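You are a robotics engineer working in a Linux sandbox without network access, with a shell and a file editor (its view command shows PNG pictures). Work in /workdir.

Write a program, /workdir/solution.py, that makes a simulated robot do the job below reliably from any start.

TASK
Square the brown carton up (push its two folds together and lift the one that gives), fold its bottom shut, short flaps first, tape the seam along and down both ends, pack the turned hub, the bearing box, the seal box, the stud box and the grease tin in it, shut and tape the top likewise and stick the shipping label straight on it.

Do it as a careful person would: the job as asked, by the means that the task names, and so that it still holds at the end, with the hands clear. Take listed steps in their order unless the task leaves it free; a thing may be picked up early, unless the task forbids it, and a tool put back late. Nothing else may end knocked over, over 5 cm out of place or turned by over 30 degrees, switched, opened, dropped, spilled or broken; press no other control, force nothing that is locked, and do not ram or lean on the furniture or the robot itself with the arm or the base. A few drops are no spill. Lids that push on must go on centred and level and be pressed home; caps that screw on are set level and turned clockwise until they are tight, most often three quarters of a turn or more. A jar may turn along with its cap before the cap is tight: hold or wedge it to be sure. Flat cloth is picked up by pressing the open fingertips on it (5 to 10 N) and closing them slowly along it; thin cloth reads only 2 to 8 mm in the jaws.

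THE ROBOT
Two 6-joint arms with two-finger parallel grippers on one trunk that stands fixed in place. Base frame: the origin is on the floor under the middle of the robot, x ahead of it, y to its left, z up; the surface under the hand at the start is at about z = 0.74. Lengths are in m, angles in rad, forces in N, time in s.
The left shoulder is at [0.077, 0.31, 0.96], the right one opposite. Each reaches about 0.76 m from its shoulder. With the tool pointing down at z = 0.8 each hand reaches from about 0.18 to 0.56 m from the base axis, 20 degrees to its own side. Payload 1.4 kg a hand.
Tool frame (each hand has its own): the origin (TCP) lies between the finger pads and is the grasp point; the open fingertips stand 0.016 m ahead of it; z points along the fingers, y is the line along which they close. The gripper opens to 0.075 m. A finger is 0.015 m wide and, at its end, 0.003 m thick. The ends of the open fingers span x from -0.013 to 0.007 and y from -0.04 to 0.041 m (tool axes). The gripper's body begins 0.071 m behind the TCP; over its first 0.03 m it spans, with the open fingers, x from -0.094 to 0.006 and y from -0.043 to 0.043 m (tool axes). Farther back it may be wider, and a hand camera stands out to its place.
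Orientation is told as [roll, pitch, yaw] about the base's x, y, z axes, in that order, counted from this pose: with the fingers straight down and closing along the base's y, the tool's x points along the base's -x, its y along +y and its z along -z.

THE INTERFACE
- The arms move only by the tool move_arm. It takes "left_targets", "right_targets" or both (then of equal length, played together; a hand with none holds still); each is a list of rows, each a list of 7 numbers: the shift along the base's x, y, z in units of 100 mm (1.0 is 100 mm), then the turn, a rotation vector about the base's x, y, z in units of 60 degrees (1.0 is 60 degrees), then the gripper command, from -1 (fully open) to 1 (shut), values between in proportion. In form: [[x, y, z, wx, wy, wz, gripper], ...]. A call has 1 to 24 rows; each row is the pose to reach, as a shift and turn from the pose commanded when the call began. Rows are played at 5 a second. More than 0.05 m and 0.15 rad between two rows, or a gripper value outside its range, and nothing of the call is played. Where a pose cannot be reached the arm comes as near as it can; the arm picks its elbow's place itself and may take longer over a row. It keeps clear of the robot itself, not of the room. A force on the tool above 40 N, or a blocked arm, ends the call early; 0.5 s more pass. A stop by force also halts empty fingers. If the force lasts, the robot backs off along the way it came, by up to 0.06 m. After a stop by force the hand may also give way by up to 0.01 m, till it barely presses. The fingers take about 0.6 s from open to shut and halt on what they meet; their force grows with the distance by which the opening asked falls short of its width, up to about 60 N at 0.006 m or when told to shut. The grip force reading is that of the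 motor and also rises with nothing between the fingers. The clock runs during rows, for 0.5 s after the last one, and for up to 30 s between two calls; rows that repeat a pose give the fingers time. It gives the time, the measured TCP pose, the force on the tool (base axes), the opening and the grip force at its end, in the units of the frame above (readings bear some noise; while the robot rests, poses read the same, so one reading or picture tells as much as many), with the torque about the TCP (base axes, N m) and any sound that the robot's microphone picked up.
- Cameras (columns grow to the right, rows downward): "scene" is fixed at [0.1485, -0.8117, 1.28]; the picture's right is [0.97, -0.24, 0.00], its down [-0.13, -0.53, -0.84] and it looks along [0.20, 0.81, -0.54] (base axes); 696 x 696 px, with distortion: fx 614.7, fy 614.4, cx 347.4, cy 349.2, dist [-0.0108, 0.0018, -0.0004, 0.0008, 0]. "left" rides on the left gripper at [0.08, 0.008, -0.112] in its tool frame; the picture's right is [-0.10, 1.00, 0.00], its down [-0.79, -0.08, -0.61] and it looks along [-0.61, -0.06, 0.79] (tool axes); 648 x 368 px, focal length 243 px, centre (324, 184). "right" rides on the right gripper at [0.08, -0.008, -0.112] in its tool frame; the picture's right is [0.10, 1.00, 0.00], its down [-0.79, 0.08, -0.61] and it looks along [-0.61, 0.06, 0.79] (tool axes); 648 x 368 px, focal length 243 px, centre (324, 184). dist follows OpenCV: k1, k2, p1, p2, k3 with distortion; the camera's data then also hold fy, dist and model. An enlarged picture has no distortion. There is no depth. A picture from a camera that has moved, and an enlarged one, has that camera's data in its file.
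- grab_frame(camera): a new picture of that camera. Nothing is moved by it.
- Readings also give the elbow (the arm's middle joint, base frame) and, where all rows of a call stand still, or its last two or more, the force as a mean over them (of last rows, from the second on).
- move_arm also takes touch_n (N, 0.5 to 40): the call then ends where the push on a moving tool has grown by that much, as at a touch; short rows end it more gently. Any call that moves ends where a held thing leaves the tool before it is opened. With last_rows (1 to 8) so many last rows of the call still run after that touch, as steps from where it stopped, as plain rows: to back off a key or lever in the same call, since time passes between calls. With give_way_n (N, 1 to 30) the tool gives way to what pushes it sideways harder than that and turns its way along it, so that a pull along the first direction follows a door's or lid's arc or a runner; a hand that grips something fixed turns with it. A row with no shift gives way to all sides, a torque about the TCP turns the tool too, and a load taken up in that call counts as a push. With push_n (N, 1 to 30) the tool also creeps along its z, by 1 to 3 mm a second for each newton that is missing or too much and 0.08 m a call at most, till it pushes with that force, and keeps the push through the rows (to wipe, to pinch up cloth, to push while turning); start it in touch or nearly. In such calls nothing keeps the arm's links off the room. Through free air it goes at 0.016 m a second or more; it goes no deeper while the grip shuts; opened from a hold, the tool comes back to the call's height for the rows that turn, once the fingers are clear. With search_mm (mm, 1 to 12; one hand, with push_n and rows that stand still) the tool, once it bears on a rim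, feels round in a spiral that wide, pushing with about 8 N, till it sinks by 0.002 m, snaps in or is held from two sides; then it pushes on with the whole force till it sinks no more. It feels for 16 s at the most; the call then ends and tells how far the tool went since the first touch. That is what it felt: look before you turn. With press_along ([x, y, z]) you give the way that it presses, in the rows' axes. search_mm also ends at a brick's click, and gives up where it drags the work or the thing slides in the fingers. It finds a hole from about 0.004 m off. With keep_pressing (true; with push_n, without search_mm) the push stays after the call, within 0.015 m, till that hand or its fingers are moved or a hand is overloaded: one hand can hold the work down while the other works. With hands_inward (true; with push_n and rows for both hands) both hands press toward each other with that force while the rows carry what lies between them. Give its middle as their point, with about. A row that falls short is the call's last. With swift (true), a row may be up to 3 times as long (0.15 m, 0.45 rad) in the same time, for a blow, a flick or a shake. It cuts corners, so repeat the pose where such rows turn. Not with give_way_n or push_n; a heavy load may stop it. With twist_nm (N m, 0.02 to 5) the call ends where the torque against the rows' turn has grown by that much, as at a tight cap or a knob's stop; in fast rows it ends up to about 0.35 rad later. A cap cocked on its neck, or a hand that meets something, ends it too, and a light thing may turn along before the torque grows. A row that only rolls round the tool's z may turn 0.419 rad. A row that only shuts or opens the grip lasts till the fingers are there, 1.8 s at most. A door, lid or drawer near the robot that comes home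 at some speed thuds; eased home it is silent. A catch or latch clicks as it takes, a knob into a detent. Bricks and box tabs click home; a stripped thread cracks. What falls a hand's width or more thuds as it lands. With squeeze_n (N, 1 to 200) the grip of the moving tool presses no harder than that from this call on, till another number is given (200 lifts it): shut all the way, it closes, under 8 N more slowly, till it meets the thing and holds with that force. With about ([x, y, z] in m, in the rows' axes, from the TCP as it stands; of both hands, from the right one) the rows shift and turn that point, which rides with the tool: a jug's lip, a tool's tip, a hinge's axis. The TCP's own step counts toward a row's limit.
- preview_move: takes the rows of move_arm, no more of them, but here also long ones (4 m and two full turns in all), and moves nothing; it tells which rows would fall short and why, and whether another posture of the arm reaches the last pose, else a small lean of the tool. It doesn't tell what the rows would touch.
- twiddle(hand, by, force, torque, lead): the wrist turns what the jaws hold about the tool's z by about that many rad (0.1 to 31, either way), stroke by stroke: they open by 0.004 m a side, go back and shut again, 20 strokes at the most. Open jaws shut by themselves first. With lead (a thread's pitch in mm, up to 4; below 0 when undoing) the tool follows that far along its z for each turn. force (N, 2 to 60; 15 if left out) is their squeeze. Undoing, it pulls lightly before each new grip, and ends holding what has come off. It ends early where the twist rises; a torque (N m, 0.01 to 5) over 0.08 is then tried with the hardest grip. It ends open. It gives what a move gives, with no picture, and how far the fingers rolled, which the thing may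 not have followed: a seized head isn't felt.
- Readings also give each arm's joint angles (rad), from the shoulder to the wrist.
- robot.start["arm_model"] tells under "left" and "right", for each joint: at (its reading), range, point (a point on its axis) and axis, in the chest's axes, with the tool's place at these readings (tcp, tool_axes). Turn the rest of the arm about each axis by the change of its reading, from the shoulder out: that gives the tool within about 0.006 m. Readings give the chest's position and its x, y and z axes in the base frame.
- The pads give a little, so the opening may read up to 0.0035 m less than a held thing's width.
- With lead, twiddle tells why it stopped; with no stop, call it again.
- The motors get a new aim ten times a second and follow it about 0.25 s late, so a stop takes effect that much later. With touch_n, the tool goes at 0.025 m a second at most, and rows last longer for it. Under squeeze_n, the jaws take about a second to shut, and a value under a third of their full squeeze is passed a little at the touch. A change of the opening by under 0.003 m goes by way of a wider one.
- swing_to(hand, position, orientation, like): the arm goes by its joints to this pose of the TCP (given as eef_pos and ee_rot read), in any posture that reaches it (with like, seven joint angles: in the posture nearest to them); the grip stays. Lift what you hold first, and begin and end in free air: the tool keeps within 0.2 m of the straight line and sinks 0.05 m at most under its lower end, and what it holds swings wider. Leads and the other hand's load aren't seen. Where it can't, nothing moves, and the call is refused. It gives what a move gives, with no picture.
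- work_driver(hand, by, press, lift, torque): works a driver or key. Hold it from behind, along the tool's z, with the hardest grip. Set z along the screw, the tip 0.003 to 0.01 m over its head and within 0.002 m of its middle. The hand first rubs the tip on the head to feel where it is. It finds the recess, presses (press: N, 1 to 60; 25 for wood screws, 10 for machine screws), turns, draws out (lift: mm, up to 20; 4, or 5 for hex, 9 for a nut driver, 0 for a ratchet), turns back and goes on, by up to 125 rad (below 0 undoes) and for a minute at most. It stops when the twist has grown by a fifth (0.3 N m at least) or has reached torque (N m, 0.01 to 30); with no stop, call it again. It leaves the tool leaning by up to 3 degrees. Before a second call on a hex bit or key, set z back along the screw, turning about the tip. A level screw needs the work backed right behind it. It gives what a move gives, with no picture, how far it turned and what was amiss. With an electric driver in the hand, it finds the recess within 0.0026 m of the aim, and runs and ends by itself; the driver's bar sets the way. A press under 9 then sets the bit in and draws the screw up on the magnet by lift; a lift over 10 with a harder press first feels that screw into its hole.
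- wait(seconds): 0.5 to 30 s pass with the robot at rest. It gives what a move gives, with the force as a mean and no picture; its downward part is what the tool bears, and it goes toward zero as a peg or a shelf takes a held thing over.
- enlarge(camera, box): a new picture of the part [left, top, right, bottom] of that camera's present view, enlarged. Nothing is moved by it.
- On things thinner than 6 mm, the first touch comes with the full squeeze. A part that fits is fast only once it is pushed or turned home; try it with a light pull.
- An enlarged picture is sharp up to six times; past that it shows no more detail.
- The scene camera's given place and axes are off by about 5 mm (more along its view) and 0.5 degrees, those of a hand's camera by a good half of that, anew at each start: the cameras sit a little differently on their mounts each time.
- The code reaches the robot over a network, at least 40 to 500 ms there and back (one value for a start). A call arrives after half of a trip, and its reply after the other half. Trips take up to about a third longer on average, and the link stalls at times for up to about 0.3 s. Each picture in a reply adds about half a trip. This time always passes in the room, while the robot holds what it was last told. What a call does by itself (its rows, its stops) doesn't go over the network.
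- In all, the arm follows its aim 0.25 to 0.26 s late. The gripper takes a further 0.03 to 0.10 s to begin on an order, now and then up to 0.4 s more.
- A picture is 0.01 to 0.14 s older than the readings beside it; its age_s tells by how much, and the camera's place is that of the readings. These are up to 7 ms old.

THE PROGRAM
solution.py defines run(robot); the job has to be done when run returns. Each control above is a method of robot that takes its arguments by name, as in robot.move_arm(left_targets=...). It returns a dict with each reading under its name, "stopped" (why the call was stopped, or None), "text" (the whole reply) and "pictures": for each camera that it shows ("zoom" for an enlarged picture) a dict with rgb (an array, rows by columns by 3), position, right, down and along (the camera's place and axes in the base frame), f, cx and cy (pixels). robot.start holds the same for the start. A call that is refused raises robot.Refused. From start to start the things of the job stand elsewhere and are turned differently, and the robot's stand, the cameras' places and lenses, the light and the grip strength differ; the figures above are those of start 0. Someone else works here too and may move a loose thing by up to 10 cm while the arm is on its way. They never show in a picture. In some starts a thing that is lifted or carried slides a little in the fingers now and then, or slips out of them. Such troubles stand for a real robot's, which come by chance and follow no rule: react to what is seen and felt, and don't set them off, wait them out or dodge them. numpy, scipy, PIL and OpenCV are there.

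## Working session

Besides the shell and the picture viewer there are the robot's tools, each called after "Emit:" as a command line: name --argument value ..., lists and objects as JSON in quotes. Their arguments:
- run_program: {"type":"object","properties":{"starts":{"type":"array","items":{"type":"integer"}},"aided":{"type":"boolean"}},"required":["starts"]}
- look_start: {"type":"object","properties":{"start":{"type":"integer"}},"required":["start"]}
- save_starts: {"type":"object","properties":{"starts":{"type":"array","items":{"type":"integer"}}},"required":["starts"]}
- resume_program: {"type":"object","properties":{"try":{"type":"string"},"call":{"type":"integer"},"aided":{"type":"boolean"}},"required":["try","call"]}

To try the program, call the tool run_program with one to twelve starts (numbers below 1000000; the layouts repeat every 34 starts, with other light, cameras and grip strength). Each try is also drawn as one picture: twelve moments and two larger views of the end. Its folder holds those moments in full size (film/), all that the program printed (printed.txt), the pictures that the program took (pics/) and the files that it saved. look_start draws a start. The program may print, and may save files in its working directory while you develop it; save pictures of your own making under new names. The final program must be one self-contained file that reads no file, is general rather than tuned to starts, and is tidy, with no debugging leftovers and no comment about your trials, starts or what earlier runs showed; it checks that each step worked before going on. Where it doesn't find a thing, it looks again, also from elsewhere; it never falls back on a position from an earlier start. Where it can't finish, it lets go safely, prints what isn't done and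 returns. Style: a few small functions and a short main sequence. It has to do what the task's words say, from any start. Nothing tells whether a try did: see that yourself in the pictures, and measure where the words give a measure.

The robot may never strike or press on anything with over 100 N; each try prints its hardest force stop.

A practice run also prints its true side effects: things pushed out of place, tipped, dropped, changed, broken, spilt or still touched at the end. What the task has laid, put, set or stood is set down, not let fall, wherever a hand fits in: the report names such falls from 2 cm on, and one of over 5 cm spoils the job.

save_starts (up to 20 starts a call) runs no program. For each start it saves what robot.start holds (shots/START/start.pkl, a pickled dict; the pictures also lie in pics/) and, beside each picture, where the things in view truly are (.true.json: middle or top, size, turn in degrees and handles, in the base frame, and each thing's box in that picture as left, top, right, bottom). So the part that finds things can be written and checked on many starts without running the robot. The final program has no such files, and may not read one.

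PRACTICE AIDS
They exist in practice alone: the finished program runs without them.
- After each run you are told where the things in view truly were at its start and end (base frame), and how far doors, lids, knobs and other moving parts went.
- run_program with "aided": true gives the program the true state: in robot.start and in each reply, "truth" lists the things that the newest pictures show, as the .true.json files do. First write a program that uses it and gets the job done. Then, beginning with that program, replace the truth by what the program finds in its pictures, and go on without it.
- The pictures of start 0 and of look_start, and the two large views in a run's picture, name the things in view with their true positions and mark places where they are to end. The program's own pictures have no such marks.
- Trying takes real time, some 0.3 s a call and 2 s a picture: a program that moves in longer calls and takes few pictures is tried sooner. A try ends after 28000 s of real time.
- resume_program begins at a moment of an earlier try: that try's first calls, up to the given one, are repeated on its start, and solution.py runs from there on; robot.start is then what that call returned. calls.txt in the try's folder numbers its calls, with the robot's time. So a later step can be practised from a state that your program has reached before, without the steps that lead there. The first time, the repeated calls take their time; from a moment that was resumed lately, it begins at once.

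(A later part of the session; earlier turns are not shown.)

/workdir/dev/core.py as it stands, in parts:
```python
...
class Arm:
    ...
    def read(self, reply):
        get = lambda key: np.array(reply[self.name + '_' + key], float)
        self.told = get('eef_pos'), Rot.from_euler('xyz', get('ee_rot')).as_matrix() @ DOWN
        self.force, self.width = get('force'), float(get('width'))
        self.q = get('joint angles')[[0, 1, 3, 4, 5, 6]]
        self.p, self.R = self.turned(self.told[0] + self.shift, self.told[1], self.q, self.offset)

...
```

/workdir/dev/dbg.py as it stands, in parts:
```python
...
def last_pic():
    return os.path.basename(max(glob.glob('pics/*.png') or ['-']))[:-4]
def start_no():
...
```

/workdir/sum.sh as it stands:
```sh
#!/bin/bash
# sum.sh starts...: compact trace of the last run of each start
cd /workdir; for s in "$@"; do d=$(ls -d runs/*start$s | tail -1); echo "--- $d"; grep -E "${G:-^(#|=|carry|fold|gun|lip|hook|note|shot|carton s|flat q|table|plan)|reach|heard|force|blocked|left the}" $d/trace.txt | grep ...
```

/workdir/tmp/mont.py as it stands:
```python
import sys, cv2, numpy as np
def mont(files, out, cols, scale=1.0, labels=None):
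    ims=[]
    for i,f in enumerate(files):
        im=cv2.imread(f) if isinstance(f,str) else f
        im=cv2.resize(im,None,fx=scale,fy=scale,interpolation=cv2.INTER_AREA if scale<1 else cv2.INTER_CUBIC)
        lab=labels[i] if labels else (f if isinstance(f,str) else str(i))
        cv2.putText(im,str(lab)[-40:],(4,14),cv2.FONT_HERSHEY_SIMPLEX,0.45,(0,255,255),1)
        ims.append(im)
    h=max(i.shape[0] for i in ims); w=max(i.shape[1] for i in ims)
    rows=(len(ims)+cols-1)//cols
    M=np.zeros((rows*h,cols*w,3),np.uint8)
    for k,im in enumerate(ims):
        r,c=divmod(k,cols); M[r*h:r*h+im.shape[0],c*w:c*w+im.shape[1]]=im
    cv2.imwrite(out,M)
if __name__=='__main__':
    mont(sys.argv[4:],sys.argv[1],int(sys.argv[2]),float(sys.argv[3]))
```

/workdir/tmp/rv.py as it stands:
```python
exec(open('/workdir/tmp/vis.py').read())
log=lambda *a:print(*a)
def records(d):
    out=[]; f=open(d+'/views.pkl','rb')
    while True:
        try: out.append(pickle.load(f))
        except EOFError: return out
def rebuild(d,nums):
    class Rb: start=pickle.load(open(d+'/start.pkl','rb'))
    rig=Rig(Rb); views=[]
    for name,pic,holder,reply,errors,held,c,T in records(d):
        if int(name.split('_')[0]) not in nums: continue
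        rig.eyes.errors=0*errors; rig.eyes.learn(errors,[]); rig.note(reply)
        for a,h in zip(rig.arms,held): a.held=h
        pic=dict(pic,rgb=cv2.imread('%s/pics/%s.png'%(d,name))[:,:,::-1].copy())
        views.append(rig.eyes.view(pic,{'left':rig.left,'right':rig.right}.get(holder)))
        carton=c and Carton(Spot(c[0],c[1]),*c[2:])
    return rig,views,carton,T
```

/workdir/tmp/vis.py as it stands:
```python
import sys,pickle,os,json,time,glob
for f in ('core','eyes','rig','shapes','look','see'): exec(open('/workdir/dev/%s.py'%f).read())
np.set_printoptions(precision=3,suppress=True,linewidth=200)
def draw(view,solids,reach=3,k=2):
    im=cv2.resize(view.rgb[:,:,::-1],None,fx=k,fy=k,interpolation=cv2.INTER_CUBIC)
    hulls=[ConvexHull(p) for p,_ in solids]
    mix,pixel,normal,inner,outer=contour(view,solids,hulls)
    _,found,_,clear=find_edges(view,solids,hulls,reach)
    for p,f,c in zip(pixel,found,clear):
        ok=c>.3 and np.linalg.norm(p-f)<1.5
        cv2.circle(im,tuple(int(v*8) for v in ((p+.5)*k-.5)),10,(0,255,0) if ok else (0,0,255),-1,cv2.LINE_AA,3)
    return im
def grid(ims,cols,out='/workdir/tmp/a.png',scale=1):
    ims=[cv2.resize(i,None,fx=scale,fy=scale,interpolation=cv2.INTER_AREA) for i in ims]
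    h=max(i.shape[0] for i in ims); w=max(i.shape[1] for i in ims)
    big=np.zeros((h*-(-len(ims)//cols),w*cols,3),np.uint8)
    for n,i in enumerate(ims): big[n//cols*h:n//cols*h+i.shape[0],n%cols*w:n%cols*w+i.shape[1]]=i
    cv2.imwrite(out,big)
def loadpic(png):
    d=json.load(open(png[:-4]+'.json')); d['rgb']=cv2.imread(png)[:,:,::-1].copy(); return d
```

```bash
cd /workdir && G='^(note|plan|move|gun tow|table)|leant|left the|reach|blocked|force' V='^note [0-9]+ [0-9]+ r|^note tape \[|^===== (room|square)' W=130 P=0 T=11 ./sum.sh 146 148 164 157 139
```

```text
--- runs/063_start146
move left seal box 52 -3.73
move slide left seal box [0.564 0.117 0.74 ] 25.0 0.07
move left seal box 52 -3.73
move slide left seal box [0.525 0.117 0.74 ] 25.0 0.07
move left seal box 52 -3.73
move slide left seal box [0.494 0.09  0.74 ] 25.0 0.07
move left seal box 52 -3.73
move slide left seal box [0.458 0.09  0.74 ] 25.0 0.07
move left seal box 52 -3.73
move slide left seal box [0.42  0.088 0.74 ] 25.0 0.07
note FAIL room Stuck('could not move the seal box aside') [('stow', 1955), ('until', 1221)]
--- runs/063_start148
move left turned hub 0 0.1
L t128 at 314,-141,758 e -2,-3,2 d 0,0,0 F -2,2,1 w37.3 c9/6 stopped in row 1 (left hand): the force on the tool passed its limit 
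note move the turned hub aside stopped in row 1 (left hand): the force on the tool passed its limit at 40 N (the readings are from
L t133 at 310,-134,825 e -4,7,-43 d 3,2,0 F 1,-2,-1 w57.6 c40/6  left row 8 (row 8: joint 4 at its end (1 is at the shoulder); sho
move left turned hub 0 0.1
note move the turned hub aside the turned hub is not in the hand
L t150 at 313,-138,830 e -2,4,-35 d 2,1,0 F 1,-2,0 w70.3 c32/6  left row 8 (row 8: joint 4 at its end (1 is at the shoulder); shor
move left turned hub 0 0.1
note move the turned hub aside the turned hub is not in the hand
L t169 at 311,-136,829 e -2,6,-33 d 4,3,0 F 2,-1,0 w70.2 c30/7  left row 8 (row 8: joint 4 at its end (1 is at the shoulder); shor
note FAIL room Stuck('could not move the turned hub aside') [('stow', 1955), ('until', 1221)]
--- runs/063_start164
gun tow -0.07 0.1
plan 0.47,-0.19,-100 e0.07 | 0.45,-0.17,-75 e0.06 | 0.46,-0.18,-42 e0.06 |
move right stud box 46 0.05
move left stud box 20 0.1
move slide right bearing box [ 0.674 -0.094  0.74 ] 50.0 0.07
move slide right bearing box [ 0.675 -0.087  0.74 ] 50.0 0.07
move slide right bearing box [ 0.674 -0.087  0.74 ] 50.0 0.07
move slide right bearing box [ 0.675 -0.087  0.74 ] 50.0 0.07
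move slide right bearing box [ 0.671 -0.09   0.74 ] 50.0 0.07
move slide right bearing box [ 0.674 -0.086  0.74 ] 50.0 0.07
note FAIL room Stuck('could not move the bearing box aside') [('stow', 1955), ('until', 1221)]
--- runs/063_start157
L t467 at 522,-103,1015 e -12,-3,-2 d 1,0,2 F -1,1,0 w0.0 c17/2  left row 1 (row 1: the arm can't take that pose from this posture
L t469 at 525,-102,1023 e -9,-2,6 d 0,-1,1 F -2,2,0 w0.0 c19/4  left row 2 (row 2: the arm can't take that pose from this posture;
L t471 at 524,-101,1010 e -9,-1,-7 d 1,1,1 F 2,-2,0 w0.0 c13/2  left row 1 (row 1: the arm can't take that pose from this posture;
note fold the long flaps left hand out of reach, approached as far as the arm can
L t473 at 516,-69,1045 e -3,-1,-55 d 4,3,-3 F -2,0,-1 w0.0 c44/3  left row 5 (row 5: the arm can't take that pose from this postur
L t478 at 526,-85,1014 e -4,9,-3 d 1,1,1 F -1,1,-1 w0.0 c14/2  left row 2 (row 2: the arm can't take that pose from this posture; 
L t480 at 528,-85,1000 e -3,8,-16 d 1,2,1 F 1,-2,0 w0.0 c13/1  left row 2 (row 2: the arm can't take that pose from this posture; 
L t481 at 528,-87,1004 e -2,7,-13 d 1,1,1 F 2,0,0 w0.0 c10/1  left row 1 (row 1: the arm can't take that pose from this posture; s
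note fold the long flaps left hand out of reach, approached as far as the arm can
L t484 at 522,-54,1041 e -2,1,-58 d 4,3,-3 F -2,1,0 w0.0 c47/3  left row 5 (row 5: the arm can't take that pose from this posture;
note FAIL long Stuck('could not fold the long flaps') [('until', 1221)]
--- runs/063_start139
table [ 0.322 -0.95 ] [0.682 0.35 ]
gun tow -0.09 0.1
plan 0.47,-0.21,-110 e0.07 | 0.45,-0.17,-75 e0.06 | 0.46,-0.18,-42 e0.06 |
move left grease tin 0 0.1
move left turned hub 0 0.1
move left stud box 46 0.08
note tape the seam the long flaps do not go down
note tape the seam the long flaps do not go down
note tape the seam the long flaps do not go down
note FAIL tape Stuck('could not tape the seam') [('until', 1221)]
```

```bash
cd /workdir && cat > tmp/f1.py <<'E'
exec(open('/workdir/tmp/rv.py').read())
for d in ('060_start70','060_start72','062_start104','062_start108','062_start126','063_start138','063_start140','063_start144','063_start160','063_start158'):
    seq=[]
    for r in records('runs/'+d):
        t=r[7].get('label feeder')
        if t:
            s='%d,%d,%d'%(*(np.array(t['centre'][:2])*1000),t['yaw'])
            if not seq or seq[-1][1]!=s: seq.append((r[0][:3],s))
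    print(d,[l for l in open('runs/'+d+'/trace.txt') if l.startswith('plan')][0][5:28],*['%s:%s'%x for x in seq[:5]])
print(t)
E
python3 tmp/f1.py; grep -n "shipping" runs/063_start144/trace.txt | head -3; ls runs/063_start144/pics | grep png | awk -F_ '$1>960 && $1<1010' | tr '\n' ' '
```

```text
060_start70 0.52,-0.17,-100 e-0.05  019:660,11,-91
060_start72 0.43,-0.17,-90 e-0.05 | 013:574,-52,-90
062_start104 0.52,-0.17,-100 e-0.05  019:660,11,-91
062_start108 0.45,-0.13,-80 e-0.01 | 018:637,-13,-68
062_start126 0.47,-0.29,-110 e-0.03  019:621,-37,-87
063_start138 0.52,-0.21,-100 e-0.06  019:660,11,-91 194:661,10,-90 207:661,8,-89
063_start140 0.43,-0.27,-110 e-0.06  013:574,-52,-90 301:575,-52,-90
063_start144 0.51,-0.31,-120 e0.07 | 009:639,27,-68
063_start160 0.47,-0.29,-110 e-0.04  019:621,-37,-87 226:621,-36,-88 234:626,-39,-87 241:628,-40,-86
063_start158 0.45,-0.15,-80 e-0.01 | 018:645,-90,-88 333:622,-21,-138
None
16:# shipping 0.616,0.017,-68 err 8,2,0
1183:# shipping 0.617,0.021,-65 err 9,6,3
1199:# shipping 0.480,-0.145,-133 err 4,-4,5
1000_left.png 1001_right.png 965_zoom.png 967_zoom.png 968_left.png 969_right.png 975_zoom.png 976_right.png 983_zoom.png 984_left.png 985_right.png 989_zoom.png 990_left.png 991_right.png 995_zoom.png 996_left.png 997_right.png 999_zoom.png 
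```

```bash
cd /workdir && grep -E "^shot .* max" runs/063_start{138,140,160}/trace.txt | cut -c1-50; ls runs/063_start144/pics | grep png | awk -F_ '$1>930 && $1<966' | tr '\n' ' '; sed -n '1180,1184p' runs/063_start144/trace.txt | cut -c1-100; python3 - <<'E'
exec(open('/workdir/tmp/rv.py').read())
r=records('runs/063_start144')
print([x[0] for x in r if 'label feeder' in x[7] or 'shipping label' in x[7]][-14:])
E
```

```text
runs/063_start138/trace.txt:shot 168 max 
runs/063_start140/trace.txt:shot 286 max 
runs/063_start160/trace.txt:shot 211 max 
931_left.png 932_right.png 937_zoom.png 939_zoom.png 940_left.png 941_right.png 944_zoom.png 945_left.png 946_right.png 965_zoom.png R t1358 at 358,-360,1023 e -2,0,3 d 0,0,1 F 0,0,0 w75.0 c9/1 
L t1360 at 561,-8,908 e 1,-2,-2 d 0,0,-1 F -6,4,-1 w74.7 c7/2 
find [ 0.617  0.021 25.355] score 0.80 q 0.62
# shipping 0.617,0.021,-65 err 9,6,3
note pinch (-30, 68, 90) 0.08869633391665038
['999_zoom', '999_zoom', '999_zoom', '999_zoom', '999_zoom', '999_zoom', '999_zoom', '999_zoom', '999_zoom', '999_zoom', '999_zoom', '999_zoom', '999_zoom', '999_zoom']
```

```bash
cd /workdir && sed -i "s/max(glob.glob('pics\/\*.png') or \['-'\])/max(glob.glob('pics\/*.png') or ['p\/0_-'], key=lambda f: (int(f.split('\/')[1].split('_')[0]), f))/" dev/dbg.py && ls runs/063_start144/pics | grep png | awk -F_ '$1>1001 && $1<1040' | tr '\n' ' '; python3 tmp/mont.py tmp/a.png 2 0.7 runs/063_start138/pics/168_zoom.png runs/063_start140/pics/286_zoom.png $(ls runs/063_start144/pics/10[0-3]?_{zoom,left}.png | sort | sed -n '2,3p')
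```

```text
1015_zoom.png 1027_zoom.png 1036_zoom.png 
```

View /workdir/tmp/a.png

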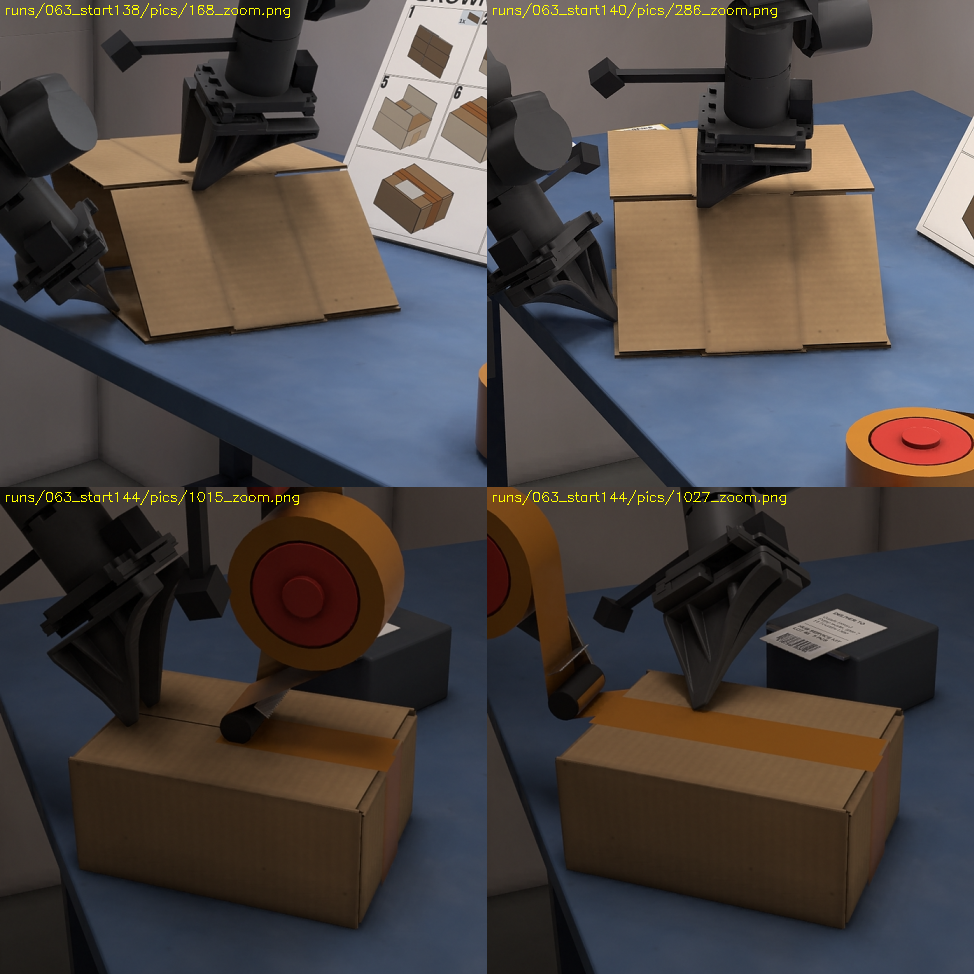

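```bash
cd /workdir && grep -n -m1 -A16 "^move left turned" runs/063_start148/trace.txt | cut -c1-120; grep -A12 -m2 "^move left turned" runs/063_start148/trace.txt | tail -13 | cut -c1-120; echo; grep -m1 -A9 "^move slide" runs/063_start164/trace.txt | cut -c1-120; grep -h "^table" runs/063*/trace.txt | tr '\n' ' '
```

```text
47:move left turned hub 0 0.1
48-R t70 at 361,-363,1021 e 1,-3,1 d 1,-1,0 F 1,-1,1 w74.5 c4/0 
49-L t73 at 306,-122,820 e -1,7,-6 d 1,1,0 F -1,1,1 w66.7 c11/6 
50-find [ 0.296 -0.114 -8.516] score 0.78 q 0.44
51-# turned h 0.296,-0.114,-9 err -11,17,0
52-L t76 at 304,-125,802 e 8,-11,16 d -3,-2,0 F 0,2,4 w66.7 c20/8 
53-L t76 at 291,-107,788 e -4,7,2 d 1,1,0 F 0,4,4 w66.6 c18/7 
54-L t78 at 291,-109,779 e -4,6,-7 d 2,1,0 F -2,4,2 w66.6 c12/6 
55-L t79 at 293,-111,779 e -2,3,-7 d 1,1,0 F -2,2,0 w66.7 c10/6 
56-L t80 at 297,-123,777 e 2,-8,21 d -2,0,0 F 2,0,9 w66.7 c32/7 
57-L t81 at 298,-122,775 e 2,-7,19 d -2,0,0 F -1,3,14 w66.6 c47/7 
58-note move the turned hub aside the left hand is held up
59-L t83 at 297,-119,861 e 0,1,-23 d 2,2,0 F -1,1,-1 w66.8 c20/7  left hand out of reach, approached as far as the arm c
60-L t84 at 296,-117,857 e 0,0,0 d 0,0,0 F 0,1,-1 w66.8 c7/6 
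61-R t86 at 360,-364,1020 e -1,-1,0 d 1,-1,0 F 0,0,0 w74.5 c2/0 
62-carton q 0.97
63-## 066 0.442,-0.358,-79 w2 [0 0 1 0] err 1,2,0 
move left turned hub 0 0.1
L t90 at 296,-114,828 e 0,0,2 d 0,0,0 F 3,-4,0 w66.8 c7/7 
find [ 0.314 -0.142 -7.369] score 0.84 q 0.49
# turned h 0.314,-0.142,-7 err 1,4,-0
note move the turned hub aside the turned hub has been moved
L t92 at 293,-109,837 e -3,5,-101 d 8,5,0 F 1,-1,1 w66.8 c97/10  left hand out of reach, approached as far as the arm ca
L t93 at 294,-110,837 e 0,0,0 d 0,0,0 F 3,-3,0 w66.8 c5/6 
R t94 at 361,-365,1022 e 0,-1,1 d 1,-1,0 F -2,0,-1 w74.5 c2/0 
carton q 0.95
## 076 0.442,-0.358,-79 w2 [0 0 2 0] err 1,2,0 
move left turned hub 0 0.1
L t99 at 313,-145,829 e 0,-2,3 d -1,-1,-1 F -2,2,0 w66.8 c7/6 
find [ 0.313 -0.14  -6.911] score 0.86 q 0.50

move slide right bearing box [ 0.674 -0.094  0.74 ] 50.0 0.07
L t116 at 363,362,1017 e 2,2,-3 d 0,0,0 F 0,0,-2 w74.9 c9/1 
R t119 at 673,-45,806 e -1,-1,6 d 1,0,0 F 1,1,1 w0.1 c12/3 
find [ 0.675 -0.04  23.49 ] score 0.76 q 0.81
# bearing  0.675,-0.040,23 err 7,8,-1
R t121 at 675,-41,781 e 0,-1,9 d 1,0,0 F -1,-1,0 w0.1 c15/3 
R t121 at 675,-41,772 e 1,-1,0 d 0,0,0 F -4,-1,0 w0.1 c14/3 
R t127 at 671,-92,764 e -3,2,-9 d 0,1,0 F 4,2,-1 w0.1 c5/3 
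R t128 at 672,-92,808 e -2,2,-12 d 0,1,0 F 1,0,-1 w0.1 c3/3 
find [ 0.675 -0.037 21.114] score 0.76 q 0.76
table [ 0.366 -0.91 ] [0.822 0.41 ] table [ 0.322 -0.95 ] [0.682 0.35 ] table [ 0.27 -0.95] [0.714 0.3  ] table [ 0.318 -0.92 ] [0.814 0.4  ] table [ 0.318 -0.95 ] [0.706 0.3  ] table [ 0.27 -0.95] [0.714 0.35 ] table [ 0.218 -0.91 ] [0.642 0.41 ] table [ 0.318 -0.95 ] [0.766 0.3  ] table [ 0.318 -0.95 ] [0.81 0.35] table [ 0.318 -0.94 ] [0.758 0.41 ] 
```

```bash
cd /workdir && grep -m1 -A12 "^===== long" runs/063_start157/trace.txt | cut -c1-230; echo; grep -m1 -B10 -A3 "do not go down" runs/063_start139/trace.txt | cut -c1-130
```

```text
===== long t=420.70 cpu 63 22:04:04
carry [(0, 65, 0), (76.33318401477618, 60, -45)] 0.06
R t424 at 421,-382,861 e 2,1,0 d 0,0,0 F -2,2,0 w0.0 c16/2 
L t427 at 345,-111,864 e -3,1,3 d 0,0,0 F 0,0,0 w59.8 c16/3 
carton q 0.74
## 318 0.381,-0.248,-76 w90 [ 0 86 -2 91] err -2,4,-0 lbf=91 lw=90 rbf=88
L t428 at 349,-125,863 e -2,2,1 d 0,-1,0 F -2,3,1 w59.8 c14/3 
R t428 at 410,-370,859 e -1,-1,-2 d 0,1,0 F 2,-3,-1 w0.0 c11/3 
L t429 at 352,-127,861 e 1,0,0 d 0,0,0 F -1,1,-1 w59.8 c14/3 
R t429 at 410,-369,861 e -1,1,-1 d 0,0,0 F 0,0,0 w0.0 c11/3 
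L t431 at 358,-145,864 e 2,1,2 d 0,0,0 F -2,8,3 w59.8 c17/1 
R t431 at 409,-357,861 e 3,-7,0 d -1,-2,0 F 1,-7,0 w0.0 c26/4 
L t436 at 382,-111,863 e 0,-1,1 d 0,0,0 F -3,3,0 w59.8 c22/2 

carton q 0.75
## 325 0.462,-0.181,-38 w88 [47 89 52 91] err 4,7,0 bbf=53 fbf=49 lbf=91 lw=87 rbf=89
L t423 at 402,-137,996 e 1,0,1 d 0,0,0 F -1,3,-2 w74.9 c3/2 
L t424 at 402,-137,996 e 1,0,1 d 0,0,0 F -1,1,0 w74.9 c3/2 
L t425 at 400,-137,992 e 0,0,-3 d 0,0,0 F 0,0,0 w74.9 c4/2 
L t428 at 399,-134,926 e -4,1,-6 d 1,1,0 F 0,0,7 w66.0 c60/11 
L t430 at 396,-132,914 e -7,3,-8 d 1,2,0 F 1,1,13 w51.4 c80/15 
L t431 at 395,-136,913 e -8,-1,2 d 0,1,0 F -2,1,17 w30.8 c90/16 
carton q 0.60
## 334 0.463,-0.178,-38 w88 [76 90 64 90] err 4,3,0 bbf=90 fbf=90 lbf=91 lw=87 rbf=90
note tape the seam the long flaps do not go down
L t435 at 376,-120,1016 e 0,0,1 d 0,0,0 F -1,2,-1 w30.4 c2/2 
R t437 at 588,-285,950 e -1,0,4 d 0,0,0 F -6,2,-7 w22.1 c23/4 
carton q 0.75
```

```bash
cd /workdir; wc -l dev/*.py solution.py; cat mk.sh; cat sum.sh; cat at.sh
```

```text
   336 dev/box.py
   280 dev/core.py
    82 dev/dbg.py
     5 dev/dev_run.py
    35 dev/e.py
    15 dev/e1.py
    13 dev/e2.py
    55 dev/e3.py
    19 dev/e_cal.py
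    37 dev/e_long.py
    22 dev/e_prev.py
    24 dev/e_short.py
     6 dev/e_sq.py
    17 dev/e_survey.py
     8 dev/exp1.py
   229 dev/eyes.py
   222 dev/goods.py
    19 dev/ik.py
    92 dev/label.py
   152 dev/look.py
    46 dev/main.py
    92 dev/plan.py
   186 dev/rig.py
   147 dev/see.py
   102 dev/shapes.py
    74 dev/st.py
   219 dev/tape.py
    50 dev/truth.py
    18 dev/util.py
  2190 solution.py
  4792 total
#!/bin/bash
# usage: mk.sh [main part]  (dev build; default dev_run.py)
cd /workdir/dev; cat core.py eyes.py rig.py shapes.py look.py see.py dbg.py box.py tape.py goods.py label.py plan.py main.py ${1:-dev_run.py} > ../solution.py; python3 -m py_compile ../solution.py && python3 -m pyflakes ../solution.py 2>/dev/null | grep undefined; date
#!/bin/bash
# sum.sh starts...: compact trace of the last run of each start
cd /workdir; for s in "$@"; do d=$(ls -d runs/*start$s | tail -1); echo "--- $d"; grep -E "${G:-^(#|=|carry|fold|gun|lip|hook|note|shot|carton s|flat q|table|plan)|reach|heard|force|blocked|left the}" $d/trace.txt | grep -vE "${V:-^$}" | sed -E 's/hand out of reach, approached as far as the arm can://; s/np.float64//g' | cut -c1-${W:-150} | tail -${T:-200}; tail -${P:-3} $d/printed.txt | cut -c1-200; done
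#!/bin/bash
# at.sh run_dir_prefix : call numbers of checkpoints
cd /workdir; for d in runs/$1*; do echo -n "$(basename $d): "; grep "^=====" $d/trace.txt | while read a n t r; do t=${t#t=}; awk -v t=$t -v n=$n '$4=="wait" && ($2-t)^2<0.01 {printf "%s=%s ", n, $1}' $d/calls.txt; done; echo; done
```

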